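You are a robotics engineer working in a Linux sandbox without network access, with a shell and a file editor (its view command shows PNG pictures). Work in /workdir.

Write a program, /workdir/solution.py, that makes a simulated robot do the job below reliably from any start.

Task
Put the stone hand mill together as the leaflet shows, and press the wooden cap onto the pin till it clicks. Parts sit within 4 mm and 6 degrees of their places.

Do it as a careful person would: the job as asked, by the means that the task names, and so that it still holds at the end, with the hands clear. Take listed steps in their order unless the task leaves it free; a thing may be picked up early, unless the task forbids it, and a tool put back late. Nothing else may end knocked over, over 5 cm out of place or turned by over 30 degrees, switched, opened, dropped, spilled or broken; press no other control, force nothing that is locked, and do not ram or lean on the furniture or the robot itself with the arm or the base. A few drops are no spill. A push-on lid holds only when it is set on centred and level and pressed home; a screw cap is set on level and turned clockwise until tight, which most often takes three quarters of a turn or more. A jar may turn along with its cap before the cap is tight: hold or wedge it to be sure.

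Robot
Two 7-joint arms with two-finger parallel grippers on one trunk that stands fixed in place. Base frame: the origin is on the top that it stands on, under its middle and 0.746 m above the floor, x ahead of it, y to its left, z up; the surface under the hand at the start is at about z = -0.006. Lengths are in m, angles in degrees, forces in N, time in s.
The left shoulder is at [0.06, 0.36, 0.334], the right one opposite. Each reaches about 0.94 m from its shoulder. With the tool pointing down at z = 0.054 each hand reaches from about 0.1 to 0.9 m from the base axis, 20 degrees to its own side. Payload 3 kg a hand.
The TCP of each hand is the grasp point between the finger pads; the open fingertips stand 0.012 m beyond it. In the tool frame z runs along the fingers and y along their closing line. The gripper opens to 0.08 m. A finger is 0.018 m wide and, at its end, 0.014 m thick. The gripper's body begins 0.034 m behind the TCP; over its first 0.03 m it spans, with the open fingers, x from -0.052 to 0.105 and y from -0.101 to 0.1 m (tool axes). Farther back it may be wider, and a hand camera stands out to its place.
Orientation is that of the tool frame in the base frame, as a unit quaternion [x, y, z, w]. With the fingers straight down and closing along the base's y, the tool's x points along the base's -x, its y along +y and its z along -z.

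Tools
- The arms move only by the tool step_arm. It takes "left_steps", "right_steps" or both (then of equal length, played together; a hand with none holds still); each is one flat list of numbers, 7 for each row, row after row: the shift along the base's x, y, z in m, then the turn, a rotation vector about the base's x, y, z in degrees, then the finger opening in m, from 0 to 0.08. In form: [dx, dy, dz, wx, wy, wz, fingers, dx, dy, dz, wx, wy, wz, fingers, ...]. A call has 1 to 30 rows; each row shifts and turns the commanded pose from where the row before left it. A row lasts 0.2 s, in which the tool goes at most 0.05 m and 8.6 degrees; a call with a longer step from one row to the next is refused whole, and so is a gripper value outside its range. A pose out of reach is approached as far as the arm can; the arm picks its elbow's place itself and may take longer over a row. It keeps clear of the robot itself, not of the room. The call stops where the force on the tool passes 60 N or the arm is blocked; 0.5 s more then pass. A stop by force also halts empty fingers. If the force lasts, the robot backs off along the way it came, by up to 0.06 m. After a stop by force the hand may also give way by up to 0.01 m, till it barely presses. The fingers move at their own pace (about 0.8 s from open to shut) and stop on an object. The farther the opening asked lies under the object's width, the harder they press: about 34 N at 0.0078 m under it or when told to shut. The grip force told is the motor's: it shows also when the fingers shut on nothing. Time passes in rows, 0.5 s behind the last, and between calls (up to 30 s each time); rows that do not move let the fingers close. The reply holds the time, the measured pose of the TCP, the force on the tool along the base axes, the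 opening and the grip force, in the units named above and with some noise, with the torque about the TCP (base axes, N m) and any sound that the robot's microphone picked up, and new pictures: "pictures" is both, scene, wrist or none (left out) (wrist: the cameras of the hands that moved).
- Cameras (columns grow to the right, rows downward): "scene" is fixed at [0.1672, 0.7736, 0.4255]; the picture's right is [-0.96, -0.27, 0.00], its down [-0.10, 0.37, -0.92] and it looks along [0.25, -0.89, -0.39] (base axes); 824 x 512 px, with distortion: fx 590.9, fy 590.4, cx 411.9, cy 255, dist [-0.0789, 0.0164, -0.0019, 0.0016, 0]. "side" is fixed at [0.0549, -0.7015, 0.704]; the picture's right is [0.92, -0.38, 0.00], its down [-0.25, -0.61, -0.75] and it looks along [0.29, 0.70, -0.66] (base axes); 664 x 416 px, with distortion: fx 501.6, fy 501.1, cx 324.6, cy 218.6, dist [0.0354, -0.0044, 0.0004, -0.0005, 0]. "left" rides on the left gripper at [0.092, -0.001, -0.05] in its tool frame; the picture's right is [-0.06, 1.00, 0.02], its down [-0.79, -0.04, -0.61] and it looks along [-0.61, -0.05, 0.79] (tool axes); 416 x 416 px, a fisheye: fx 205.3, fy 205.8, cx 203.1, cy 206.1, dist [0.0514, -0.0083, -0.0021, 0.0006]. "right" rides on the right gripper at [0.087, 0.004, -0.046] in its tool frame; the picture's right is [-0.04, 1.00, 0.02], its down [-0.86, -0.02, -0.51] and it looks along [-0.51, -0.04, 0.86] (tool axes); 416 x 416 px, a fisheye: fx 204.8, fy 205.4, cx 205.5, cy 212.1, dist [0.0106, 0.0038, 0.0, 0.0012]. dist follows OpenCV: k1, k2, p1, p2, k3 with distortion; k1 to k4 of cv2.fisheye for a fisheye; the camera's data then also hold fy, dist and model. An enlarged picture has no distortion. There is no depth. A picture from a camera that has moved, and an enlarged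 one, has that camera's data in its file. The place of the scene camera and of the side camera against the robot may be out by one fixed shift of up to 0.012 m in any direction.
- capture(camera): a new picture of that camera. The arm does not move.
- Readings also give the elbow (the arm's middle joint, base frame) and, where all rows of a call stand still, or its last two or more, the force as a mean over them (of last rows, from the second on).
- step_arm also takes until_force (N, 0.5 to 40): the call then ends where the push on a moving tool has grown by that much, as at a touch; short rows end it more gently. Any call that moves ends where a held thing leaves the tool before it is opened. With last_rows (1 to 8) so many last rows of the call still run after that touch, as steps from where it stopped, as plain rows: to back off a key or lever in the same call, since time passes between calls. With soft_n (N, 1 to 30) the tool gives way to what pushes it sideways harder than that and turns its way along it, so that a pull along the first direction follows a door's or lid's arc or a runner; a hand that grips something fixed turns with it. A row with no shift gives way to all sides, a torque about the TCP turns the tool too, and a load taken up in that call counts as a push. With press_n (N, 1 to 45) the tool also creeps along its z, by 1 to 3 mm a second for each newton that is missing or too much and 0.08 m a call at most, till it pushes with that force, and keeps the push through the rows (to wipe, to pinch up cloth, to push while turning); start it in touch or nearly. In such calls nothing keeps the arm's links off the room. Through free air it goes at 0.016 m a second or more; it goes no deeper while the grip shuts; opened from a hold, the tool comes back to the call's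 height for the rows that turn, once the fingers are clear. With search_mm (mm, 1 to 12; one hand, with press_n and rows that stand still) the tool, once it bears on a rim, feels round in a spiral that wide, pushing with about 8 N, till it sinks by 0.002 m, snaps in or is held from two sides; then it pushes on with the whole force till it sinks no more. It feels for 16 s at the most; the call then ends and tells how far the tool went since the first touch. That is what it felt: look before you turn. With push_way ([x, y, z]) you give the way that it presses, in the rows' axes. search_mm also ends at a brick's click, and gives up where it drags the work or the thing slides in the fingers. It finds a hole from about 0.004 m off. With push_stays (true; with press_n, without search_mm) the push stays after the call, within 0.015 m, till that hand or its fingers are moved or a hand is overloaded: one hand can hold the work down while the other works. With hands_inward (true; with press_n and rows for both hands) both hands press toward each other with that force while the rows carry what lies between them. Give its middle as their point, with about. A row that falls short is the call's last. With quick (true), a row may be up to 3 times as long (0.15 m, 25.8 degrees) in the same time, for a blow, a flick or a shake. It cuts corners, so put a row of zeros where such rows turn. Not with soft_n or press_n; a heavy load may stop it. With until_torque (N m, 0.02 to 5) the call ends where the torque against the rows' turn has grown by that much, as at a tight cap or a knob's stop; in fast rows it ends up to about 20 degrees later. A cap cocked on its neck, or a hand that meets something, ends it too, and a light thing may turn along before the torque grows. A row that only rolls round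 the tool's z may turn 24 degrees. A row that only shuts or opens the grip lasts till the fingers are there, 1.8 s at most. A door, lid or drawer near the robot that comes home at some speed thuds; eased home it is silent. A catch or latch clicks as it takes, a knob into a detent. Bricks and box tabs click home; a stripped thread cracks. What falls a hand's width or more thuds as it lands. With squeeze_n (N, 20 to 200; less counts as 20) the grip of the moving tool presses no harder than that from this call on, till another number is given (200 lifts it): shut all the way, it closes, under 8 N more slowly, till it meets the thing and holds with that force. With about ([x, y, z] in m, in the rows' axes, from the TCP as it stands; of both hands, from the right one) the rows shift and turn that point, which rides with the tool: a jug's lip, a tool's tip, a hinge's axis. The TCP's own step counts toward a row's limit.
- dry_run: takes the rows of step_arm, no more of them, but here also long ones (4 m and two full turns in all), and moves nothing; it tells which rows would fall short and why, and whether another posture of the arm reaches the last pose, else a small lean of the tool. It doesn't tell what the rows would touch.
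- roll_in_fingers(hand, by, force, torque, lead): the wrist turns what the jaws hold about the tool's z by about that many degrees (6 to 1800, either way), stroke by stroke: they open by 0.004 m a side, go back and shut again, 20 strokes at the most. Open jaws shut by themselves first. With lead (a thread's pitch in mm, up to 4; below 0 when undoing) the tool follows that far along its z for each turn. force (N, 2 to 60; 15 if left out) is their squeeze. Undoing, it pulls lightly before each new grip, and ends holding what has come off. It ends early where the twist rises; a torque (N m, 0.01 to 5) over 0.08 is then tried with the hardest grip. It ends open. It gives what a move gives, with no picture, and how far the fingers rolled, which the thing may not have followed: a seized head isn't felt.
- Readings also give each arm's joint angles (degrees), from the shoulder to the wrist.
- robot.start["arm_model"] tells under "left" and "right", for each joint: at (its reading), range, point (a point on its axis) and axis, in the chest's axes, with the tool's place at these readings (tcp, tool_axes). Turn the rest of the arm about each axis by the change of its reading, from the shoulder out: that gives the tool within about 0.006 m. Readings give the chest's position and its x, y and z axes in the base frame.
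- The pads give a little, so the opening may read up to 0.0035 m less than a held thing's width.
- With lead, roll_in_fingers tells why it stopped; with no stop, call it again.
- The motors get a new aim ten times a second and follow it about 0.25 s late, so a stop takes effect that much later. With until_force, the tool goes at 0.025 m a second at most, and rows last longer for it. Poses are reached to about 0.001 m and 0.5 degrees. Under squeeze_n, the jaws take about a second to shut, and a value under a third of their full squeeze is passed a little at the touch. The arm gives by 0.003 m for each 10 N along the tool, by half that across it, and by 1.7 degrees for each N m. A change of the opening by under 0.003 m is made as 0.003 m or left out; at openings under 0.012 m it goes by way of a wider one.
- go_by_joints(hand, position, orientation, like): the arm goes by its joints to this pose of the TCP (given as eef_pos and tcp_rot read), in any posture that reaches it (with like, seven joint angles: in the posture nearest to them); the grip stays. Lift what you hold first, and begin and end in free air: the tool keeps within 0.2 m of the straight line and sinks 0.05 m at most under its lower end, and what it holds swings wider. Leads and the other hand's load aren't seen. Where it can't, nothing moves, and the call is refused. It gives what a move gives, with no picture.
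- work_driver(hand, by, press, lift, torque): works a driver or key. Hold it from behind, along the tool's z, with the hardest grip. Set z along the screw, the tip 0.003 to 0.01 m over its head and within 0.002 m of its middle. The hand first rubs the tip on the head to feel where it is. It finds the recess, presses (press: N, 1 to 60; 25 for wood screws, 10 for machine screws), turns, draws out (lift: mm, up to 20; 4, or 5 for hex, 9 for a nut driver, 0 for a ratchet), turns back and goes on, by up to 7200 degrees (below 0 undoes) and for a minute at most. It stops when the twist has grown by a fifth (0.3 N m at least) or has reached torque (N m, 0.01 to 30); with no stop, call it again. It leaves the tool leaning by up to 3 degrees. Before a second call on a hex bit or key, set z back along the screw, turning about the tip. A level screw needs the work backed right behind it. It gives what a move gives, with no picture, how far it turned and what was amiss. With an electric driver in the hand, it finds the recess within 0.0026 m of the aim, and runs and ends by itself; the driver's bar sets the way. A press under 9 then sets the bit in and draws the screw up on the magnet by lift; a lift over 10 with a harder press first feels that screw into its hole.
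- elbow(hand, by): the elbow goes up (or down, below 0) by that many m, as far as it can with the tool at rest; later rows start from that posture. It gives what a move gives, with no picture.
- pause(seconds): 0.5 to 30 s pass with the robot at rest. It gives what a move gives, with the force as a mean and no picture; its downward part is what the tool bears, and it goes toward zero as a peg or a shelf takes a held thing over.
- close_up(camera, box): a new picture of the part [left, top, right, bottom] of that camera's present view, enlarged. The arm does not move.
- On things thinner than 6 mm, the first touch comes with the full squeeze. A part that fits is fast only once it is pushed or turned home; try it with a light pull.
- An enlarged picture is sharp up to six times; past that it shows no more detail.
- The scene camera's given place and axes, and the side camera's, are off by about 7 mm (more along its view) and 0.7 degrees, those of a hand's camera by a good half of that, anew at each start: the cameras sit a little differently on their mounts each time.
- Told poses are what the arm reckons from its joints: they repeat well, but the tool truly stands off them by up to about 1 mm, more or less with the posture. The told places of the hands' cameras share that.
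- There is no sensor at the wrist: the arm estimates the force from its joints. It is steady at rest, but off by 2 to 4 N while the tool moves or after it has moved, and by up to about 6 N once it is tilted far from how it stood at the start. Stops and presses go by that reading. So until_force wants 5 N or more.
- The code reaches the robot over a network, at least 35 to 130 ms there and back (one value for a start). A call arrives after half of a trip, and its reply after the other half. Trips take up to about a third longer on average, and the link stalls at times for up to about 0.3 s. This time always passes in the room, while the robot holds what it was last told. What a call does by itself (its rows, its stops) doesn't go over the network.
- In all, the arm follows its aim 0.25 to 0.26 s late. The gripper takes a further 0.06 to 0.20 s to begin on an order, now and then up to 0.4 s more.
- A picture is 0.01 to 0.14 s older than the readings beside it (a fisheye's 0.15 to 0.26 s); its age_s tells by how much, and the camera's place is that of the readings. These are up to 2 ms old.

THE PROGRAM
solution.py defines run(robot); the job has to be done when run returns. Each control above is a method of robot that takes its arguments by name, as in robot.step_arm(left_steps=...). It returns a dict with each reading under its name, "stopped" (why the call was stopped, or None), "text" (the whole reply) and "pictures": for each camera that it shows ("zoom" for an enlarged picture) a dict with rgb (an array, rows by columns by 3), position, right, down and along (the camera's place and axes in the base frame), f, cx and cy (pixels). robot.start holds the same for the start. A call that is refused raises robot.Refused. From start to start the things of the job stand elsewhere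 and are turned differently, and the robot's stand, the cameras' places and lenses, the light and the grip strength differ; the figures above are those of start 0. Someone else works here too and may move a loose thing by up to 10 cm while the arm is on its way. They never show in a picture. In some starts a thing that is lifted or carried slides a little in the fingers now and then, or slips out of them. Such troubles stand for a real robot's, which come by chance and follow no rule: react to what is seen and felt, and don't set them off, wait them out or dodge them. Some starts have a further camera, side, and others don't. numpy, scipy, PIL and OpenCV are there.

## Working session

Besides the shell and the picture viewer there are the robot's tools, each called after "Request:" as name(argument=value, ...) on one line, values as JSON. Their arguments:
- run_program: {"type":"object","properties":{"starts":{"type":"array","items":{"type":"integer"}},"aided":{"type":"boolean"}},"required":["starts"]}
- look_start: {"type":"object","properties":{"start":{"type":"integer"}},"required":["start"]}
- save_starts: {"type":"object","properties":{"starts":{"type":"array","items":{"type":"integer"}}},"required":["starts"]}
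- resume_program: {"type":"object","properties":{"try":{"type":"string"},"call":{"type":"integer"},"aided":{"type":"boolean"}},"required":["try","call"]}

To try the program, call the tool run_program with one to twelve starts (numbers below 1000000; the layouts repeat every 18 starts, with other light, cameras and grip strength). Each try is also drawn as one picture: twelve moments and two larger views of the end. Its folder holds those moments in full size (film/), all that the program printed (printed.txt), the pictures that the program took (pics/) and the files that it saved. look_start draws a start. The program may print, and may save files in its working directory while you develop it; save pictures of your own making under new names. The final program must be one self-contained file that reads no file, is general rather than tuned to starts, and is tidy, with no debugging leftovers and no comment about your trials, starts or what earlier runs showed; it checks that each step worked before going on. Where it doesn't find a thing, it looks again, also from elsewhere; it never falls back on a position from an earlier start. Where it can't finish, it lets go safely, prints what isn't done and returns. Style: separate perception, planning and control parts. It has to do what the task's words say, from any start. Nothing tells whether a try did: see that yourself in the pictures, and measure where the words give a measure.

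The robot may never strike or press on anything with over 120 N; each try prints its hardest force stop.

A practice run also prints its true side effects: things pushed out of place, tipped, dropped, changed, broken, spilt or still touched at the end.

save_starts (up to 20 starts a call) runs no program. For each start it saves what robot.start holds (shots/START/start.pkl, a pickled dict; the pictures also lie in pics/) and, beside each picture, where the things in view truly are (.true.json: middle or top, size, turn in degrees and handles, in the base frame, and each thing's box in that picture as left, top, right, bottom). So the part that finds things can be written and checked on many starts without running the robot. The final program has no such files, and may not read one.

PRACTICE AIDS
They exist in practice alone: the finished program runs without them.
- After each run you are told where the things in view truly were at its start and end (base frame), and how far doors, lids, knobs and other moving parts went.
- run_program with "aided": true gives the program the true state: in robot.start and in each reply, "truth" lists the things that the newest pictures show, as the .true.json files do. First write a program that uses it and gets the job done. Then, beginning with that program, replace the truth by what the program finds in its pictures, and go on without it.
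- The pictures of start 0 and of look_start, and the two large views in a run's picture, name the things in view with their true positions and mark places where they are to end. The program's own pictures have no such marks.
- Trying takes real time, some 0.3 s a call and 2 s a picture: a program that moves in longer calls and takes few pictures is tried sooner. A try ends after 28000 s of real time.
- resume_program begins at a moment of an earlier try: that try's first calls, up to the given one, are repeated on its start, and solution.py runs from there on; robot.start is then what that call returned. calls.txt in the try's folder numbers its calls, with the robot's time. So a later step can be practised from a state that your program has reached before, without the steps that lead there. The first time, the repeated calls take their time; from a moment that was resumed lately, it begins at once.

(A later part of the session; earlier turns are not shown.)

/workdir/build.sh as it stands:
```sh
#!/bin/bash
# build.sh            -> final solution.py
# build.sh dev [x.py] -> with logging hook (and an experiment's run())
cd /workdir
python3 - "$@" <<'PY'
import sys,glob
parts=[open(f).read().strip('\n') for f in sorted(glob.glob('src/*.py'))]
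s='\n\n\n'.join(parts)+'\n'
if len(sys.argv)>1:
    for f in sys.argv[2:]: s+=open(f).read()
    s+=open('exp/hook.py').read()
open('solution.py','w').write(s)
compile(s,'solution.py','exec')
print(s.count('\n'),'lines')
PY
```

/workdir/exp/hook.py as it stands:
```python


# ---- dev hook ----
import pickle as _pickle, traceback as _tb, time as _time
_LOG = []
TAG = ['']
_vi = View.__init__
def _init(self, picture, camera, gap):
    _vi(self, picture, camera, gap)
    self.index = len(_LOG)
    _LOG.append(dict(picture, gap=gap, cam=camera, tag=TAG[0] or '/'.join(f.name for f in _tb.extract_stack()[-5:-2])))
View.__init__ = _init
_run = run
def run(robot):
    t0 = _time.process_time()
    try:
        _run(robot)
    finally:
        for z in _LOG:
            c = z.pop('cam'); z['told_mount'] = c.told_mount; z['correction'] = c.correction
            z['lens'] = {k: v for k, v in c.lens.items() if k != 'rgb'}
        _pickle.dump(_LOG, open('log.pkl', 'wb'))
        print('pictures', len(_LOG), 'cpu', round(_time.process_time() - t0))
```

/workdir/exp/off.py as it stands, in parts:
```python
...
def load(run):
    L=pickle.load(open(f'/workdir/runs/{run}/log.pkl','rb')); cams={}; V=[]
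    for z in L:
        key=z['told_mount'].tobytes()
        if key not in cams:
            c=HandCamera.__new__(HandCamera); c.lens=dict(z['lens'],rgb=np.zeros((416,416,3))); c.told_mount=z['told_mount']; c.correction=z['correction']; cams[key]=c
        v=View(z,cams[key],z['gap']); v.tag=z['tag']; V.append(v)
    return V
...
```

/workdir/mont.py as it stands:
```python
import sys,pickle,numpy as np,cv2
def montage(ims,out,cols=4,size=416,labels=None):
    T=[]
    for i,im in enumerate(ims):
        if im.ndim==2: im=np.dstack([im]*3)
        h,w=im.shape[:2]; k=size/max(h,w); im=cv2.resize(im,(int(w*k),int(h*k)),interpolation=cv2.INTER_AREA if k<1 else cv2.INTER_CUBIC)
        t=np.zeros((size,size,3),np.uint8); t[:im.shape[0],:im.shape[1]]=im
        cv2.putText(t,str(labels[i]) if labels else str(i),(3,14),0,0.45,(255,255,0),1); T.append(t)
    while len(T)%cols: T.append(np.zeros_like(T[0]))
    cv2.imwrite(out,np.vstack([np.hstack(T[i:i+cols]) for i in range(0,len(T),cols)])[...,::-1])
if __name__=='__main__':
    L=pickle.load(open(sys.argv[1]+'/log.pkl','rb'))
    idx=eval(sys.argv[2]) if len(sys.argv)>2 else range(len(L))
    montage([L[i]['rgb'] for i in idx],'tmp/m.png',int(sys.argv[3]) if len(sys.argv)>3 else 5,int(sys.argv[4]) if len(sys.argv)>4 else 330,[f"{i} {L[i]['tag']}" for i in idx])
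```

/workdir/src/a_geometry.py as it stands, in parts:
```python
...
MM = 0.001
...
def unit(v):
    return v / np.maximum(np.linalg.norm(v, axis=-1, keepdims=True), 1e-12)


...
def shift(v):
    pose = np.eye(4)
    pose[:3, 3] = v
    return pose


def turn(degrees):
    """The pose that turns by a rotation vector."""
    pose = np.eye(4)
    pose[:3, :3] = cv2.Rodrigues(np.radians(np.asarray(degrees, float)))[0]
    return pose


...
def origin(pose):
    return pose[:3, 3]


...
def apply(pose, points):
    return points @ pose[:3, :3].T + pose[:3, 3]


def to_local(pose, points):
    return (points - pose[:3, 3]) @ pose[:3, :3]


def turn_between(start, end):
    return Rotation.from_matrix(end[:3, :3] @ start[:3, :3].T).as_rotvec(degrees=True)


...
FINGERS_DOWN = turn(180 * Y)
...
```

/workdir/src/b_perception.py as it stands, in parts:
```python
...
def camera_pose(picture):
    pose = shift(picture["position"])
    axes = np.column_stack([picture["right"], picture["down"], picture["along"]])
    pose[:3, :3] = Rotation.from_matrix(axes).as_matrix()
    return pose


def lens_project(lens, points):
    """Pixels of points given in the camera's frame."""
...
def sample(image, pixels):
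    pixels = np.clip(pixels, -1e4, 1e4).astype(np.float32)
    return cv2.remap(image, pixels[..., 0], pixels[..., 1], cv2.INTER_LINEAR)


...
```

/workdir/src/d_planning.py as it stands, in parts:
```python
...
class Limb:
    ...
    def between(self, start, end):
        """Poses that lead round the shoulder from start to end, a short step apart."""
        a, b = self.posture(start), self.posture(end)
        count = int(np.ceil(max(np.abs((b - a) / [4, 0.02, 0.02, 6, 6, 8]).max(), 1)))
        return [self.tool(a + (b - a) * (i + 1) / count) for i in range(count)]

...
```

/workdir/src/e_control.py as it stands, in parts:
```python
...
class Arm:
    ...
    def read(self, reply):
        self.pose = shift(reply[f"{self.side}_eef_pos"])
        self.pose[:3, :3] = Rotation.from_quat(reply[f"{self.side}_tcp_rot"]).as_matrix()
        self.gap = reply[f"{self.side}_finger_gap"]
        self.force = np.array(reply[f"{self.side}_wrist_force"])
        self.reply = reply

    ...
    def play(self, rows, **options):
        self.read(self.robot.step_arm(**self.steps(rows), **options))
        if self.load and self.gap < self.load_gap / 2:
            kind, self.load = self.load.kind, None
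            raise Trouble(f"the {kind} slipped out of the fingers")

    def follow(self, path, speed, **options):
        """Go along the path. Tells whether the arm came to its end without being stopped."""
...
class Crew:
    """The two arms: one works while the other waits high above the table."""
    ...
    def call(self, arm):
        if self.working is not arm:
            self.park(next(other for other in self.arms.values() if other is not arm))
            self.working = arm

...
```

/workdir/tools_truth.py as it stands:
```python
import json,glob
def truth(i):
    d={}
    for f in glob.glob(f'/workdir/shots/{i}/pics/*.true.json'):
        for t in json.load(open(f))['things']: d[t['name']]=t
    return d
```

Request:
run_program(starts=[18])

```text
start 18: the program crashed; ended at 442 s after 291 calls; force stops 0; side effects: mill cap is still touched; picture: runs/013_start18/film.png
truly, at the start (base frame, m): stone mill base middle [0.261, -0.005, 0.023], turned -85.0 degrees; steel pivot pin middle [0.331, -0.197, 0.036], turned 139.0 degrees; upper millstone middle [0.307, 0.229, 0.019], turned 143.0 degrees; wooden bridge middle [0.407, -0.369, 0.003], turned -65.0 degrees; wooden mill handle middle [0.267, -0.362, 0.039], turned 145.0 degrees; wooden pin cap middle [0.423, -0.252, 0.005], turned -35.0 degrees; hand mill leaflet middle [0.569, -0.028, 0.127], turned -86.0 degrees; beech socket board middle [0.289, -0.243, 0.006], turned -87.0 degrees
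truly, at the end (base frame, m): stone mill base middle [0.262, -0.005, 0.023], turned -85.0 degrees; steel pivot pin middle [0.262, -0.005, 0.06], turned 165.0 degrees; upper millstone middle [0.261, -0.005, 0.06], turned 60.0 degrees; wooden bridge middle [0.262, -0.005, 0.074], turned 60.0 degrees; wooden mill handle middle [0.267, -0.362, 0.039], turned 145.0 degrees; wooden pin cap middle [0.263, -0.005, 0.125], turned -15.0 degrees; square beech board middle [0.271, 0.211, -0.001], turned -92.0 degrees; beech socket board middle [0.289, -0.243, 0.006], turned -87.0 degrees; hand mill leaflet middle [0.569, -0.028, 0.127], turned -86.0 degrees
pictures 80 cpu 86
Traceback (most recent call last):
  File "solution.py", line 1703, in run
    _run(robot)
    ~~~~^^^^^^^
  File "solution.py", line 1614, in run
    if fitter.advance(kind):
       ~~~~~~~~~~~~~~^^^^^^
  File "solution.py", line 1648, in g
    t0 = _time.process_time(); r = f(*a, **k)
                                   ~^^^^^^^^^
  File "solution.py", line 1580, in advance
    self.insert(self.crew.arms[plan.side], plan.goal.moved(inverse(lifted)))
    ~~~~~~~~~~~^^^^^^^^^^^^^^^^^^^^^^^^^^^^^^^^^^^^^^^^^^^^^^^^^^^^^^^^^^^^^
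  File "solution.py", line 1648, in g
    t0 = _time.process_time(); r = f(*a, **k)
                                   ~^^^^^^^^^
  File "solution.py", line 1555, in insert
    entry = self.way_in(arm, goal)[0]
            ~~~~~~~~~~~^^^^^^^^^^^
  File "solution.py", line 1544, in way_in
    to_tip = (self.scene.things["pin"].on_axis(PIN_LENGTH) - goal.middle) * (X + Y)
              ~~~~~~~~~~~~~~~~~^^^^^^^
KeyError: 'pin'
```

```bash
cd /workdir; cut -c1-220 runs/013_start18/trace.txt
```

```text
[4s c4 p-1] > take_stock
[4s c4 p-1] > find_base right
[15s c12 p1]   candidates base([267.  -10.4  27.8] y0 t0.0 q0.57) 0.9s
[15s c12 p1]   candidates leaflet([477.  -43.4 132.4] y4 t0.0 q0.49) 1.3s
[15s c12 p1] > calibrate right base([267.  -10.4  27.8] y0 t0.0 q0.57)
[37s c30 p7]   candidates base([261.   -4.4  21. ] y0 t0.0 q0.57) 0.8s
[37s c30 p7]   candidates leaflet([471.  -40.4 125.6] y4 t0.0 q0.49) 1.7s
[37s c30 p7]   measure_base base([261.6  -5.1  22.5] y0 t0.0 q0.73) 2.2s
[37s c30 p7] > survey right
[60s c48 p13]   candidates board([ 288.  -244.4   -1.1] y3 t0.0 q0.65) 3.7s
[60s c48 p13]   find_board rack([ 289.3 -243.7   -1.1] y-87 t0.0 q0.52) 4.4s
[60s c48 p13] > search handle
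[60s c48 p13]   candidates handle([ 267.  -361.4   39.2] y0 t0.0 q0.52) handle([ 405.  -364.4    6.2] y120 t86.0 q0.44) handle([ 330.  -196.4   39.2] y0 t0.0 q0.43) 7.8s
[60s c49 p13]     dry: right hand would fall short: row 11 (row 11: the arm would meet the robot's body; short by 0.012 m and 8.0 degrees; no clear posture reaches the last pose from here; it does with the tool turned by
[60s c50 p13]     dry: right hand would fall short: row 11 (row 11: the arm would meet the robot's body; short by 0.006 m and 4.0 degrees; no clear posture reaches the last pose from here; it does with the tool turned by
[76s c54 p14]     dry: right hand would fall short: row 6, 7, 8, 9, 10, 11, 12 (row 6: the arm would meet the robot's body; short by 0.007 m and 7.0 degrees; no clear posture reaches the last pose from here; it does with
[80s c58 p15]     dry: right hand would fall short: row 6, 7, 8, 9, 10, 11 (row 6: the arm would meet the robot's body; short by 0.001 m and 4.0 degrees; no clear posture reaches the last pose from here; it does with the
[80s c59 p15]     dry: right hand would fall short: row 7, 8, 9, 10, 11 (row 7: the arm would meet the robot's body; short by 0.003 m and 5.0 degrees; no clear posture reaches the last pose from here; it does with the to
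[80s c60 p15]     dry: right hand would fall short: row 12 (row 12: joint 4, 7 at its end (1 is at the shoulder); short by 0.008 m and 7.0 degrees; another posture of the arm reaches the last pose)
[84s c63 p16]   identify handle([ 266.9 -362.    39. ] y-0 t0.4 q0.80) 0.6s
[84s c63 p16] > search bridge
[84s c63 p16]   candidates bridge([ 405.  -367.4    2.7] y112 t0.0 q0.65) bridge([303.  262.6   9.6] y130 t10.0 q0.45) bridge([117.  262.6   9.6] y180 t10.0 q0.44) 12.6s
[107s c72 p19]   identify bridge([ 406.9 -368.5    3.1] y114 t0.2 q0.87) 0.6s
[107s c72 p19] > search cap
[107s c72 p19]   candidates cap([ 423.  -253.4    4.8] y0 t0.0 q0.75) cap([ 339.  -286.4    4.8] y180 t180.0 q0.61) cap([ 333.  -193.4    4.8] y0 t0.0 q0.50) 3.2s
[121s c81 p22]   identify cap([ 423.5 -251.1    5. ] y1 t1.8 q0.83) 1.1s
[121s c81 p22] > search pin
[121s c81 p22]   candidates pin([ 330.  -199.4   36. ] y0 t0.0 q0.54) pin([ 411.  -376.4   10.7] y-60 t90.0 q0.46) pin([294.  259.6  10.7] y120 t90.0 q0.44) 8.0s
[140s c90 p25]   identify pin([ 330.9 -196.4   36.3] y-0 t0.0 q0.86) 1.0s
[140s c90 p25] > calibrate left base([261.6  -5.1  22.5] y0 t0.0 q0.73)
[167s c110 p31] > survey left
[185s c128 p37]   candidates board([270.  211.6  -1.1] y87 t0.0 q0.54) 3.6s
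[185s c128 p37]   candidates board([270.  211.6  -1. ] y87 t0.0 q0.53) 1.5s
[185s c128 p37]   find_board board([270.  211.6  -1. ] y87 t0.0 q0.53) 5.8s
[185s c128 p37] > search stone
[185s c128 p37]   candidates stone([303.  229.6  18.5] y150 t0.0 q0.55) stone([264.    7.6  59.8] y30 t0.0 q0.39) stone([246.   10.6  89.3] y75 t0.0 q0.37) 5.1s
[206s c137 p40]   identify stone([306.7 229.7  19.2] y143 t0.4 q0.54) 1.7s
[206s c137 p40] > advance pin
[213s c140 p40]   workable Plan(right cost 0.0 grip 0.0 lean 0 -> pin([261.6  -5.1  60.1] y30 t0.0 q0.86)) 0.3s
[213s c140 p40] > pick right pin([ 330.9 -196.4   36.3] y-0 t0.0 q0.86)
[217s c143 p41]   track pin([ 330.9 -196.4   36.3] y-0 t0.0 q0.86) 0.2s
[219s c144 p41]     r  ask [-0.1 -0.5  0.4] err [ 0.1  0.4 -0.4] z 92.1 F [-1.1  0.1  1.1] gap 22.1 
[220s c145 p41]     r  ask [-0.1 -0.4  0.4] err [-0.1 -0.7 -0.2] z 92.3 F [-1.1  0.3  0.8] gap 22.1 
[221s c146 p41]     r  ask [0.1 0.7 0.2] err [0.  0.6 0.8] z 93.3 F [-0.1 -0.6  2. ] gap 22.1 
[227s c147 p41]     r {'until_force': 8} ask [ -0.   -0.6 -43.1] err [-0.1  0.6 -0.1] z 50.1 F [-0.7 -1.   0.8] gap 22.1 
[227s c148 p42]   track pin([ 331.  -196.4   36.3] y-0 t0.0 q0.68) 0.2s
[228s c149 p42]     r  ask [0. 0. 0.] err [ 0.   0.  -0.1] z 50.0 F [-0.8 -1.   0.7] gap 9.8 
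[230s c150 p42]     r  ask [ 0.  0. 30.] err [-0.1 -0.3 -0.1] z 79.9 F [0.5 1.3 0. ] gap 9.8 
[230s c151 p43]   find_held pin([ 330.5 -196.2   66.6] y-0 t0.4 q0.72) 0.1s
[230s c151 p43] > insert right pin([261.6  -5.1  59.6] y30 t0.0 q0.86)
[234s c153 p43]     r  ask [-61.6 204.5  31.7] err [ 0.7 -0.3 -0.5] z 111.1 F [-0.7  0.3  0.6] gap 9.8 
[234s c153 p43] > sight right pin
[234s c154 p44]   track base([261.2  -4.9  22.5] y-0 t0.0 q0.86) 0.2s
[234s c155 p45]   find_held pin([269.3   7.3  97.8] y30 t0.7 q0.70) 0.1s
[236s c156 p45]     r  ask [ -8.2 -12.3 -11.7] err [ 0.2 -0.4  0.8] z 100.2 F [-0.2 -0.1  1.7] gap 9.8 
[237s c157 p45]     r  ask [-0.2  0.4 -0.8] err [-0.7  0.8 -0.5] z 98.9 F [ 0.  -0.6  1.6] gap 9.8 
[238s c158 p45]     r  ask [ 0.7 -0.8  0.5] err [ 0.2 -0.3  0.6] z 100.0 F [ 0.  -0.1  0.9] gap 9.8 
[242s c159 p45]     r {'until_force': 8} ask [ -0.2   0.3 -26.7] err [ 0.4 -0.1  0.4] z 73.7 F [-1.1  0.1  5. ] gap 9.8 
[242s c159 p45] > release right
[244s c160 p45]     r  ask [0. 0. 0.] err [-0.2  0.1 -1.1] z 72.6 F [-0.8  0.3  1.5] gap 19.8 
[247s c162 p45] > review
[258s c171 p48]   identify base([261.5  -5.   22.5] y0 t0.0 q0.72) 1.0s
[258s c171 p48]   identify pin([261.3  -5.5  59.3] y30 t0.3 q0.60) 0.9s
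[258s c171 p48] > advance stone
[258s c172 p48]   workable Plan(right cost 0.3 grip 0.0 lean 0 -> stone([261.5  -5.   59.8] y60 t0.0 q0.54)) 0.1s
[258s c172 p48] > pick right stone([306.7 229.7  19.2] y143 t0.4 q0.54)
[263s c175 p49]   track stone([307.1 229.5  19.2] y143 t0.4 q0.80) 0.3s
[264s c176 p49]     r  ask [ 0.5 -0.8  0. ] err [-0.7 -0.4 -0.1] z 58.6 F [0.6 0.3 1.4] gap 60.6 
[266s c177 p49]     r  ask [0.7 0.4 0.1] err [ 0.4 -0.1 -0.3] z 58.4 F [-0.3  1.2  1.6] gap 60.6 
[266s c178 p49]     r  ask [-0.4  0.1  0.3] err [ 0.4 -0.1 -0.3] z 58.4 F [-0.7  0.9  1.6] gap 60.6 
[270s c179 p49]     r {'until_force': 8} ask [ -0.4   0.1 -21.9] err [0.1 0.4 0.5] z 37.0 F [-0.8  1.   0.7] gap 60.6 
[270s c180 p50]   track stone([306.8 229.3  19.2] y143 t0.4 q0.72) 0.3s
[272s c181 p50]     r  ask [0. 0. 0.] err [-0.1 -0.7  0. ] z 37.0 F [-2.6  0.1  0.2] gap 47.3 
[274s c182 p50]     r  ask [ 0.  0. 30.] err [-0.1 -0.3  0.2] z 67.2 F [ -0.6   0.6 -10.3] gap 47.2 
[274s c183 p51]   find_held stone([307.2 229.1  49.9] y142 t0.4 q0.75) 0.2s
[274s c183 p51] > insert right stone([261.5  -5.   59.8] y60 t0.0 q0.54)
[278s c185 p51]     r  ask [ -27.1 -153.4   71.8] err [-0.   0.1  0.1] z 139.1 F [ 1.   0.7 -8.4] gap 47.2 
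[278s c185 p51] > sight right stone
[278s c186 p52]   track base([261.6  -5.   22.5] y0 t0.0 q0.66) 0.4s
[278s c187 p53]   find_held stone([291.4  17.5 121.5] y60 t0.4 q0.73) 0.2s
[281s c188 p53]     r  ask [-34.  -21.1 -12.1] err [-0.5 -1.   1. ] z 128.0 F [ 0.2  0.2 -9.3] gap 47.2 
[283s c189 p53]     r  ask [ 0.5  1.  -1. ] err [ 0.8  1.9 -1.4] z 125.6 F [-0.8 -0.7 -9.3] gap 47.2 
[284s c190 p53]     r  ask [-0.8 -1.9  1.4] err [-0.6 -0.5 -0.4] z 126.6 F [-0.5 -0.1 -9.2] gap 47.2 
[291s c191 p53]     r {'until_force': 25} ask [  2.4  -0.5 -46.4] err [-0.2  0.1 -0.9] z 79.3 F [ 0.6  0.2 -8.6] gap 47.2 
[292s c192 p53]     r {'until_force': 25} ask [ 1.  -0.6 -2.9] err [-0.2 -0.5  1.1] z 77.5 F [-0.1  1.4 -6.2] gap 47.2 
[292s c192 p53] > release right
[294s c193 p53]     r  ask [-0.9  0.5  0. ] err [ 0.9  1.1 -1.4] z 76.1 F [0.1 0.6 2.2] gap 51.1 
[298s c195 p53] > review
[309s c204 p56]   identify base([262.   -5.1  22.5] y0 t0.0 q0.70) 1.0s
[309s c204 p56]   identify stone([261.2  -5.   60.1] y60 t0.1 q0.73) 1.9s
[309s c204 p56]   identify pin([261.5  -5.   59.3] y30 t0.4 q0.67) 1.0s
[309s c204 p56] > advance bridge
[309s c205 p56]   workable Plan(right cost 2.1 grip 0.6 lean 0 -> bridge([261.2  -5.   77.1] y-120 t0.1 q0.87)) 0.4s
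[309s c205 p56] > pick right bridge([ 406.9 -368.5    3.1] y114 t0.2 q0.87)
[322s c209 p57]   track bridge([ 406.7 -368.3    3.1] y114 t0.2 q0.92) 0.2s
[323s c210 p57]     r  ask [-0.1  0.8  0.1] err [-0.  -0.7 -0. ] z 35.9 F [-1.   0.4  1.7] gap 31.3 
[324s c211 p57]     r  ask [0.  0.7 0. ] err [-0.   1.   0.5] z 36.4 F [-0.9  0.8  1.2] gap 31.3 
[325s c212 p57]     r  ask [ 0.  -1.  -0.5] err [-0.1 -0.1  0.5] z 36.4 F [-0.6  0.4  1.6] gap 31.3 
[329s c213 p57]     r {'until_force': 8} ask [  0.1   0.1 -22.3] err [ 0.2 -0.4 -0.1] z 14.0 F [0.  0.8 1.9] gap 31.3 
[329s c214 p58]   track bridge([ 406.5 -368.6    3.1] y114 t0.2 q0.88) 0.2s
[330s c215 p58]     r  ask [0. 0. 0.] err [0. 0. 0.] z 14.0 F [0.4 0.8 1.8] gap 19.1 
[332s c216 p58]     r  ask [ 0.  0. 30.] err [-0.1 -0.6 -0.2] z 43.8 F [ 0.1 -0.2  0.4] gap 19.1 
[332s c217 p59]   find_held bridge([ 406.7 -369.    32.6] y114 t0.3 q0.93) 0.1s
[332s c217 p59] > insert right bridge([261.2  -5.   73.7] y-120 t0.1 q0.87)
[338s c219 p59]     r  ask [-138.1  377.1   82.9] err [ 0.1  0.8 -0.3] z 126.4 F [0.1 0.6 2.7] gap 19.1 
[338s c219 p59] > sight right bridge
[338s c220 p60]   track stone([261.4  -5.1  60.1] y60 t0.1 q0.70) 0.4s
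[338s c221 p61]   track pin([261.6  -4.5  59.3] y29 t0.4 q0.77) 0.2s
[338s c222 p62]   find_held bridge([269.2   8.1 113.5] y-120 t0.7 q0.92) 0.1s
[340s c223 p62]     r  ask [ -7.2 -13.1  -9.8] err [ 0.3 -0.1  0.3] z 116.9 F [-0.1  0.4  1.6] gap 19.1 
[341s c224 p62]     r  ask [-0.3  0.1 -0.3] err [-0.5 -0.3  0.3] z 116.9 F [0.2 0.9 1.4] gap 19.1 
[342s c225 p62]     r  ask [ 0.5  0.3 -0.3] err [ 0.4  0.5 -0.8] z 115.8 F [-0.9  0.2  1.7] gap 19.1 
[346s c226 p62]     r {'until_force': 8} ask [ -0.6  -0.9 -25.8] err [0.1 0.  0.7] z 90.7 F [-0.3 -0.1  0.8] gap 18.7 
[346s c226 p62] > release right
[347s c227 p62]     r  ask [0. 0. 0.] err [-0.1  0.   0. ] z 90.7 F [-0.3 -0.1  0.9] gap 28.7 
[350s c229 p62] > review
[362s c238 p65]   identify base([262.   -5.   22.5] y0 t0.0 q0.74) 1.0s
[362s c238 p65]   identify bridge([262.1  -5.2  73.7] y-120 t0.5 q0.64) 1.4s
[362s c238 p65]   identify stone([261.3  -5.1  60.1] y60 t0.3 q0.67) 1.9s
[362s c238 p65]   identify pin([261.9  -5.3  59.2] y29 t0.7 q0.65) 1.0s
[362s c238 p65] > advance cap
[362s c239 p65]   workable Plan(right cost 0.7 grip 0.6 lean 0 -> cap([262.   -5.   93.8] y30 t0.0 q0.83)) 0.6s
[362s c239 p65] > pick right cap([ 423.5 -251.1    5. ] y1 t1.8 q0.83)
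[373s c242 p66]   track cap([ 423.5 -251.3    5. ] y3 t1.8 q0.84) 0.1s
[374s c243 p66]     r  ask [ 0.2 -0.2 -0.8] err [-0.1 -0.5 -0.3] z 39.7 F [ 0.8 -0.2  1.4] gap 37.1 
[375s c244 p66]     r  ask [0.1 0.5 0.3] err [-0.1 -0.4 -0.2] z 39.8 F [ 0.8 -0.2  1.4] gap 37.1 
[376s c245 p66]     r  ask [0.1 0.4 0.2] err [-0.2  0.6  0.6] z 40.6 F [ 0.3 -0.5  1.8] gap 37.1 
[380s c246 p66]     r {'until_force': 8} ask [  0.2  -0.6 -29.6] err [ 0.4  0.9 -1.4] z 9.6 F [-0.1  1.   2.6] gap 37.1 
[380s c247 p67]   track cap([ 423.8 -251.     5. ] y6 t1.8 q0.80) 0.2s
[382s c248 p67]     r  ask [0. 0. 0.] err [-0.1  0.   0.1] z 9.7 F [-0.2  0.9  2.3] gap 24.2 
[383s c249 p67]     r  ask [ 0.  0. 30.] err [-0.3 -0.4 -0.3] z 39.4 F [ 0.2 -1.1  0.5] gap 24.2 
[383s c250 p68]   find_held cap([ 424.  -250.5   34.2] y6 t1.4 q0.97) 0.1s
[383s c250 p68] > insert right cap([262.   -5.   93.8] y30 t0.0 q0.83)
[388s c252 p68]     r  ask [-154.2  257.8   83.5] err [0.  0.3 0.2] z 123.1 F [-0.6 -0.2  1.6] gap 24.0 
[388s c252 p68] > sight right cap
[388s c253 p69]   track pin([262.2  -4.5  59.2] y28 t0.7 q0.95) 0.2s
[388s c254 p70]   find_held cap([270.1   7.7 117.1] y30 t0.2 q0.94) 0.1s
[390s c255 p70]     r  ask [ -7.9 -12.3 -11.7] err [ 0.8 -0.3  0.6] z 112.0 F [ 0.2 -0.2  2.2] gap 24.0 
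[391s c256 p70]     r  ask [-0.8  0.3 -0.6] err [-0.6  0.4 -0.2] z 111.2 F [ 0.3 -0.9  1.8] gap 24.0 
[392s c257 p70]     r  ask [ 0.6 -0.4  0.2] err [ 0.3  0.2 -0.4] z 111.0 F [ 0.5 -0.4  2.1] gap 24.0 
[394s c258 p70]     r {'until_force': 8} ask [-0.3 -0.2 -9.4] err [-0.1  0.2  0.4] z 102.0 F [-0.9 -0.3  1.9] gap 24.0 
[394s c258 p70] > release right
[395s c259 p70]     r  ask [0. 0. 0.] err [ 0.   0.  -0.1] z 101.9 F [-0.8 -0.3  1.9] gap 34.0 
[398s c261 p70] > review
[409s c270 p73]   identify base([262.   -5.   22.5] y0 t0.0 q0.79) 1.0s
[409s c270 p73]   identify cap([261.7  -4.6  89. ] y30 t174.3 q0.69) 1.3s
[409s c270 p73]   identify bridge([261.8  -5.5  73.6] y-120 t4.1 q0.61) 1.4s
[409s c270 p73]   identify stone([261.1  -4.9  60.4] y60 t0.2 q0.66) 1.9s
[409s c270 p73]   identify pin([264.   -6.5  59. ] y29 t11.9 q0.48) 1.0s
[409s c270 p73] > locate cap
[425s c279 p76]   identify cap([261.6  -4.7  95.2] y31 t0.2 q0.82) 1.3s
[425s c279 p76] > advance cap
[425s c280 p76]   workable Plan(right cost 0.0 grip 0.0 lean 0 -> cap([262.   -5.   93.8] y30 t0.0 q0.82)) 0.3s
[425s c280 p76] > pick right cap([261.6  -4.7  95.2] y31 t0.2 q0.82)
[430s c283 p77]   track cap([261.7  -4.5  95.2] y31 t0.2 q0.89) 0.1s
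[432s c284 p77]     r  ask [-0.6 -0.  -0.6] err [-0.4 -0.1 -0.1] z 130.0 F [0.4 0.1 1.4] gap 37.3 
[433s c285 p77]     r  ask [0.4 0.1 0.1] err [-0.4  0.  -0.1] z 130.0 F [0.5 0.1 1.4] gap 37.3 
[434s c286 p77]     r  ask [ 0.4 -0.   0.1] err [ 0.6  0.  -0.1] z 130.0 F [ 0.6 -0.5  1.3] gap 37.3 
[439s c287 p77]     r {'until_force': 8} ask [ -0.6  -0.  -35.8] err [ 0.6 -0.3 -0.6] z 93.6 F [0.2 0.  1.5] gap 37.3 
[439s c288 p78]   track cap([261.6  -4.5  95.2] y30 t0.2 q0.86) 0.1s
[441s c289 p78]     r  ask [0. 0. 0.] err [-0.1  0.   0. ] z 93.6 F [0.2 0.  1.8] gap 24.9 
[442s c290 p78]     r  ask [ 0.  0. 30.] err [ 0.4  0.1 -0.2] z 123.4 F [-0.3 -1.3  1.3] gap 24.8 
[442s c291 p79]   find_held cap([263.3  -3.8 124.3] y30 t1.6 q0.96) 0.1s
[442s c291 p79] > insert right cap([262.   -5.   93.8] y30 t0.0 q0.82)
```

View /workdir/runs/013_start18/film.png

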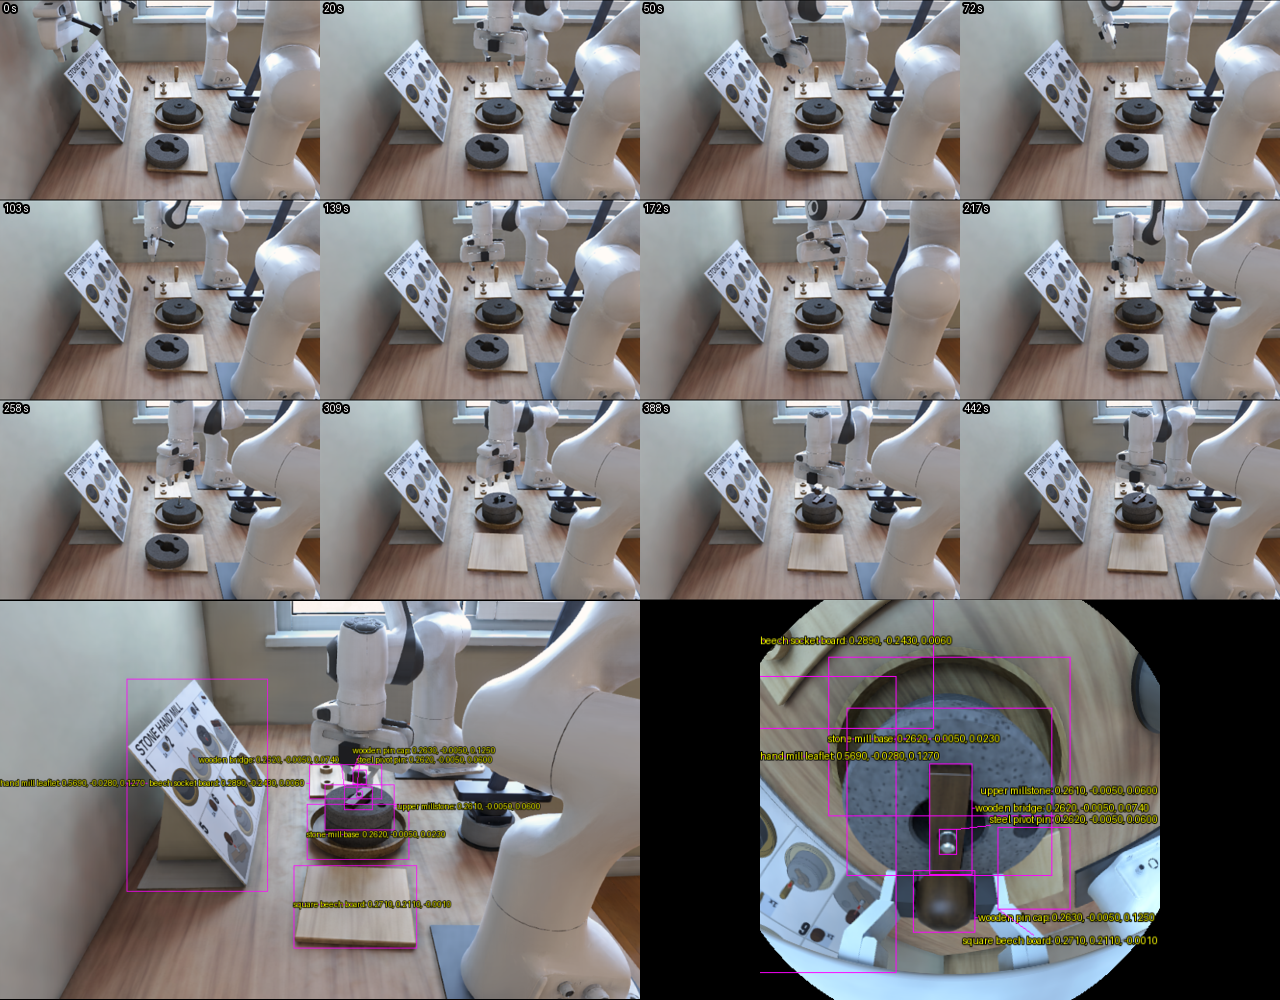

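```bash
cd /workdir && cat > exp/e9.py <<'EOF'


def run(robot):
    np.set_printoptions(suppress=True, linewidth=200, precision=2, floatmode='fixed')
    crew = Crew(robot); arm = crew.arms['right']; crew.scene.table=-0.1
    crew.call(arm)
    goal = shift([0.26, 0, 0.2]) @ turn(30*Z) @ FINGERS_DOWN
    arm.follow(arm.limb.between(arm.pose, shift(0.12*Z)@goal)+[goal], 0.2)
    rng = np.random.default_rng(0)
    cmd = origin(arm.pose).copy()
    def go(steps, tag):
        nonlocal cmd
        before = origin(arm.pose).copy()
        arm.play([[*s, 0, 0, 0, 0.05] for s in steps]); d = np.sum(steps, 0); cmd = cmd + d
        print(tag, 'ask', d*1e3, 'vs cumulative', (origin(arm.pose)-cmd)*1e3, 'vs measured', (origin(arm.pose)-before-d)*1e3, 'rot', turn_between(goal, arm.pose))
    def wait():
        before = origin(arm.pose).copy(); arm.read(robot.pause(seconds=2)); print('   pause moved', (origin(arm.pose)-before)*1e3)
    wait()
    for i in range(4): go([0*Z]*2, 'zero')
    for i in range(12): go([0.0002*X], 'tiny')
    wait()
    for i in range(8): go([-0.0005*Y], 'half')
    wait()
    for i in range(6):
        d = unit(rng.normal(size=3))*0.01; go([d/2]*2, 'cm'); wait(); go([0*Z]*5, '  zero')
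    for i in range(6):
        d = unit(rng.normal(size=3))*0.01; go([d*k for k in (0.3,0.3,0.2,0.1,0.05,0.03,0.02,0,0,0)], 'ease')
    for i in range(6):
        d = unit(rng.normal(size=3))*0.01
        P = [0*Z, d/2] + [d + r*MM*np.array([np.cos(a), np.sin(a), 0.7*np.cos(a+1)]) for r, a in zip(np.linspace(2, 0, 12), np.arange(12)*np.pi/2)]+[d]
        go(list(np.diff(P, axis=0)), 'dither')
    for i in range(6):
        go([0.005*Z]*4, 'up'); go([-0.0016*Z]*10, 'down');  go([-0.001*Z]*4, 'down')
EOF
./build.sh dev exp/e9.py
```

```text
1684 lines
```

Request:
run_program(starts=[18], aided=true)

```text
start 18: the program ran to its end; ended at 134 s after 80 calls; force stops 0; side effects: none; picture: runs/014_start18/film.png
truly, at the start (base frame, m): stone mill base middle [0.261, -0.005, 0.023], turned -85.0 degrees; steel pivot pin middle [0.331, -0.197, 0.036], turned 139.0 degrees; upper millstone middle [0.307, 0.229, 0.019], turned 143.0 degrees; wooden bridge middle [0.407, -0.369, 0.003], turned -65.0 degrees; wooden mill handle middle [0.267, -0.362, 0.039], turned 145.0 degrees; wooden pin cap middle [0.423, -0.252, 0.005], turned -35.0 degrees; hand mill leaflet middle [0.569, -0.028, 0.127], turned -86.0 degrees; beech socket board middle [0.289, -0.243, 0.006], turned -87.0 degrees
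truly, at the end (base frame, m): stone mill base middle [0.261, -0.005, 0.023], turned -85.0 degrees; steel pivot pin middle [0.331, -0.197, 0.036], turned 139.0 degrees; upper millstone middle [0.307, 0.229, 0.019], turned 143.0 degrees; wooden bridge middle [0.407, -0.369, 0.003], turned -65.0 degrees; wooden mill handle middle [0.267, -0.362, 0.039], turned 145.0 degrees; wooden pin cap middle [0.423, -0.252, 0.005], turned -35.0 degrees; square beech board middle [0.271, 0.211, -0.001], turned -92.0 degrees; beech socket board middle [0.289, -0.243, 0.006], turned -87.0 degrees; hand mill leaflet middle [0.569, -0.028, 0.127], turned -86.0 degrees
  0.02]
dither ask [-1.27  5.92  7.96] vs cumulative [0.59 0.17 0.71] vs measured [ 0.17  0.48 -0.06] rot [ 0.14 -0.08  0.02]
dither ask [7.98 5.82 1.58] vs cumulative [ 1.01 -0.05  1.53] vs measured [ 0.42 -0.22  0.82] rot [ 0.14 -0.08  0.02]
dither ask [-8.79 -0.03  4.77] vs cumulative [ 0.50 -0.32  1.36] vs measured [-0.51 -0.27 -0.17] rot [ 0.14 -0.08  0.02]
up ask [ 0.00  0.00 20.00] vs cumulative [ 0.30 -0.42  1.06] vs measured [-0.20 -0.10 -0.30] rot [ 0.14 -0.08  0.02]
down ask [  0.00   0.00 -16.00] vs cumulative [-0.00  0.08  1.36] vs measured [-0.30  0.50  0.30] rot [ 0.14 -0.08  0.02]
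down ask [ 0.00  0.00 -4.00] vs cumulative [0.20 0.28 0.86] vs measured [ 0.20  0.20 -0.50] rot [ 0.14 -0.08  0.02]
up ask [ 0.00  0.00 20.00] vs cumulative [ 0.50 -0.22  0.56] vs measured [ 0.30 -0.50 -0.30] rot [ 0.14 -0.08  0.02]
down ask [  0.00   0.00 -16.00] vs cumulative [0.10 0.08 1.46] vs measured [-0.40  0.30  0.90] rot [ 0.14 -0.08  0.02]
down ask [ 0.00  0.00 -4.00] vs cumulative [0.20 0.28 0.76] vs measured [ 0.10  0.20 -0.70] rot [ 0.14 -0.08  0.02]
up ask [ 0.00  0.00 20.00] vs cumulative [0.10 0.08 1.16] vs measured [-0.10 -0.20  0.40] rot [ 0.14 -0.08  0.02]
down ask [  0.00   0.00 -16.00] vs cumulative [ 0.70 -0.02  1.26] vs measured [ 0.60 -0.10  0.10] rot [ 0.14 -0.08  0.02]
down ask [ 0.00  0.00 -4.00] vs cumulative [ 0.60 -0.02  0.86] vs measured [-0.10  0.00 -0.40] rot [ 0.14 -0.08  0.02]
up ask [ 0.00  0.00 20.00] vs cumulative [ 0.50 -0.22  0.86] vs measured [-0.10 -0.20  0.00] rot [ 0.14 -0.08  0.02]
down ask [  0.00   0.00 -16.00] vs cumulative [0.20 0.28 0.76] vs measured [-0.30  0.50 -0.10] rot [ 0.14 -0.08  0.02]
down ask [ 0.00  0.00 -4.00] vs cumulative [0.10 0.48 1.46] vs measured [-0.10  0.20  0.70] rot [ 0.14 -0.08  0.02]
up ask [ 0.00  0.00 20.00] vs cumulative [ 0.30 -0.22  1.56] vs measured [ 0.20 -0.70  0.10] rot [ 0.14 -0.08  0.02]
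down ask [  0.00   0.00 -16.00] vs cumulative [0.40 0.08 0.86] vs measured [ 0.10  0.30 -0.70] rot [ 0.14 -0.08  0.02]
down ask [ 0.00  0.00 -4.00] vs cumulative [0.30 0.28 0.96] vs measured [-0.10  0.20  0.10] rot [ 0.14 -0.08  0.02]
up ask [ 0.00  0.00 20.00] vs cumulative [ 0.20 -0.32  1.36] vs measured [-0.10 -0.60  0.40] rot [ 0.14 -0.08  0.02]
down ask [  0.00   0.00 -16.00] vs cumulative [-0.20  0.28  0.76] vs measured [-0.40  0.60 -0.60] rot [ 0.14 -0.08  0.02]
down ask [ 0.00  0.00 -4.00] vs cumulative [0.50 0.28 1.36] vs measured [0.70 0.00 0.60] rot [ 0.14 -0.08  0.02]
pictures 0 cpu 0
```

```bash
cd /workdir && sed 's/ rot .*//' runs/014_start18/printed.txt | head -56
```

```text
   pause moved [0.00 0.00 0.10]
zero ask [0.00 0.00 0.00] vs cumulative [0.00 0.00 0.00] vs measured [ 0.00  0.00 -0.10]
zero ask [0.00 0.00 0.00] vs cumulative [0.00 0.00 0.00] vs measured [0.00 0.00 0.00]
zero ask [0.00 0.00 0.00] vs cumulative [0.00 0.00 0.10] vs measured [0.00 0.00 0.10]
zero ask [0.00 0.00 0.00] vs cumulative [0.00 0.00 0.00] vs measured [ 0.00  0.00 -0.10]
tiny ask [0.20 0.00 0.00] vs cumulative [-0.20  0.00  0.00] vs measured [-0.20  0.00  0.00]
tiny ask [0.20 0.00 0.00] vs cumulative [ 0.70 -0.10 -0.10] vs measured [ 0.90 -0.10 -0.10]
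tiny ask [0.20 0.00 0.00] vs cumulative [ 0.50 -0.10 -0.10] vs measured [-0.20  0.00  0.00]
tiny ask [0.20 0.00 0.00] vs cumulative [ 0.30 -0.10 -0.10] vs measured [-0.20  0.00  0.00]
tiny ask [0.20 0.00 0.00] vs cumulative [ 0.10 -0.10 -0.10] vs measured [-0.20  0.00  0.00]
tiny ask [0.20 0.00 0.00] vs cumulative [-0.10 -0.10 -0.10] vs measured [-0.20  0.00  0.00]
tiny ask [0.20 0.00 0.00] vs cumulative [0.60 0.00 0.10] vs measured [0.70 0.10 0.20]
tiny ask [0.20 0.00 0.00] vs cumulative [0.40 0.00 0.10] vs measured [-0.20  0.00  0.00]
tiny ask [0.20 0.00 0.00] vs cumulative [0.10 0.00 0.10] vs measured [-0.30  0.00  0.00]
tiny ask [0.20 0.00 0.00] vs cumulative [0.00 0.00 0.10] vs measured [-0.10  0.00  0.00]
tiny ask [0.20 0.00 0.00] vs cumulative [-0.30  0.00  0.10] vs measured [-0.30  0.00  0.00]
tiny ask [0.20 0.00 0.00] vs cumulative [ 0.70 -0.20 -0.10] vs measured [ 1.00 -0.20 -0.20]
   pause moved [-0.10  0.00  0.00]
half ask [ 0.00 -0.50  0.00] vs cumulative [ 0.60 -0.50 -0.10] vs measured [ 0.00 -0.30  0.00]
half ask [ 0.00 -0.50  0.00] vs cumulative [0.60 0.00 0.00] vs measured [0.00 0.50 0.10]
half ask [ 0.00 -0.50  0.00] vs cumulative [ 0.70 -0.40  0.00] vs measured [ 0.10 -0.40  0.00]
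half ask [ 0.00 -0.50  0.00] vs cumulative [0.70 0.10 0.00] vs measured [0.00 0.50 0.00]
half ask [ 0.00 -0.50  0.00] vs cumulative [ 0.90 -0.40 -0.20] vs measured [ 0.20 -0.50 -0.20]
half ask [ 0.00 -0.50  0.00] vs cumulative [ 0.80  0.10 -0.20] vs measured [-0.10  0.50  0.00]
half ask [ 0.00 -0.50  0.00] vs cumulative [ 1.00 -0.50 -0.20] vs measured [ 0.20 -0.60  0.00]
half ask [ 0.00 -0.50  0.00] vs cumulative [ 1.00  0.00 -0.30] vs measured [ 0.00  0.50 -0.10]
   pause moved [0.00 0.00 0.00]
cm ask [ 1.89 -1.98  9.62] vs cumulative [ 0.11 -0.22 -0.12] vs measured [-0.89 -0.22  0.18]
   pause moved [ 0.00  0.10 -0.10]
  zero ask [0.00 0.00 0.00] vs cumulative [ 0.11 -0.12 -0.22] vs measured [0.00 0.00 0.00]
cm ask [ 1.60 -8.18  5.52] vs cumulative [ 0.11 -0.13 -0.24] vs measured [-0.00 -0.02 -0.02]
   pause moved [ 0.00 -0.10  0.80]
  zero ask [0.00 0.00 0.00] vs cumulative [ 0.11 -0.23  0.56] vs measured [0.00 0.00 0.00]
cm ask [ 7.42  5.39 -4.00] vs cumulative [ 0.19 -1.02  0.06] vs measured [ 0.08 -0.79 -0.50]
   pause moved [0.00 0.00 0.10]
  zero ask [0.00 0.00 0.00] vs cumulative [ 0.19 -1.02  0.16] vs measured [0.00 0.00 0.00]
cm ask [-8.97 -4.42  0.29] vs cumulative [ 0.46 -0.40  0.07] vs measured [ 0.27  0.62 -0.09]
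   pause moved [0.10 0.10 0.10]
  zero ask [0.00 0.00 0.00] vs cumulative [ 0.56 -0.20  0.17] vs measured [0.00 0.10 0.00]
cm ask [-8.78 -0.83 -4.71] vs cumulative [ 0.15 -0.28  0.48] vs measured [-0.42 -0.07  0.31]
   pause moved [ 0.40  0.20 -0.40]
  zero ask [0.00 0.00 0.00] vs cumulative [ 0.55 -0.08  0.08] vs measured [0.00 0.00 0.00]
cm ask [-7.58 -5.64 -3.28] vs cumulative [0.53 0.06 0.65] vs measured [-0.02  0.14  0.58]
   pause moved [ 0.00  0.10 -0.10]
  zero ask [0.00 0.00 0.00] vs cumulative [0.53 0.16 0.55] vs measured [0.00 0.00 0.00]
ease ask [ 3.65  9.24 -1.14] vs cumulative [ 0.28 -0.88  0.59] vs measured [-0.25 -1.04  0.04]
ease ask [ 8.76 -4.26  2.25] vs cumulative [-0.18 -0.02  0.34] vs measured [-0.46  0.86 -0.25]
ease ask [ 7.70  0.80 -6.33] vs cumulative [ 0.62 -0.52  0.17] vs measured [ 0.80 -0.50 -0.17]
ease ask [-8.76 -4.35  2.09] vs cumulative [0.08 0.13 0.38] vs measured [-0.54  0.65  0.21]
ease ask [-9.68 -2.00 -1.53] vs cumulative [0.46 0.04 0.40] vs measured [ 0.38 -0.10  0.03]
ease ask [7.93 3.15 5.21] vs cumulative [ 0.23 -0.61 -0.11] vs measured [-0.23 -0.65 -0.51]
dither ask [-6.35 -1.26  7.62] vs cumulative [0.38 0.15 0.57] vs measured [0.15 0.76 0.68]
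dither ask [ 6.04 -5.09  6.13] vs cumulative [0.24 0.14 0.65] vs measured [-0.14 -0.01  0.07]
dither ask [8.53 4.95 1.68] vs cumulative [ 0.41 -0.31  0.77] vs measured [ 0.17 -0.45  0.12]
dither ask [-1.27  5.92  7.96] vs cumulative [0.59 0.17 0.71] vs measured [ 0.17  0.48 -0.06]
dither ask [7.98 5.82 1.58] vs cumulative [ 1.01 -0.05  1.53] vs measured [ 0.42 -0.22  0.82]
```

```bash
cd /workdir && cat > exp/leaf.py <<'EOF'
exec(open('exp/off.py').read())
ims=[];lab=[]
for n in range(38):
    S=pickle.load(open(f'shots/{n}/start.pkl','rb')); T=truth(n)['hand mill leaflet']
    pose=turn((T['yaw']+90)*Z); foot=np.array(T['centre'])-0.0965*pose[:3,0]; foot[2]=T['centre'][2]-0.130; pose[:3,3]=foot
    u,v=np.meshgrid(np.linspace(0.23,-0.23,460),np.linspace(0.32,-0.02,340))
    P=apply(pose,np.dstack([v*0.5,u,v*0.866]))
    best=None
    for name in ('side',):
        if name not in S['pictures']: continue
        p=S['pictures'][name]; px=lens_project(p,to_local(camera_pose(p),P))
        im=sample(p['rgb'],px); im=np.clip(im*(170/np.median(im)),0,255).astype(np.uint8); ims.append(im); lab.append(n)
print(len(ims)); montage(ims[:20],'tmp/m.png',5,300,lab)
EOF
python3 exp/leaf.py
```

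```text
38
```

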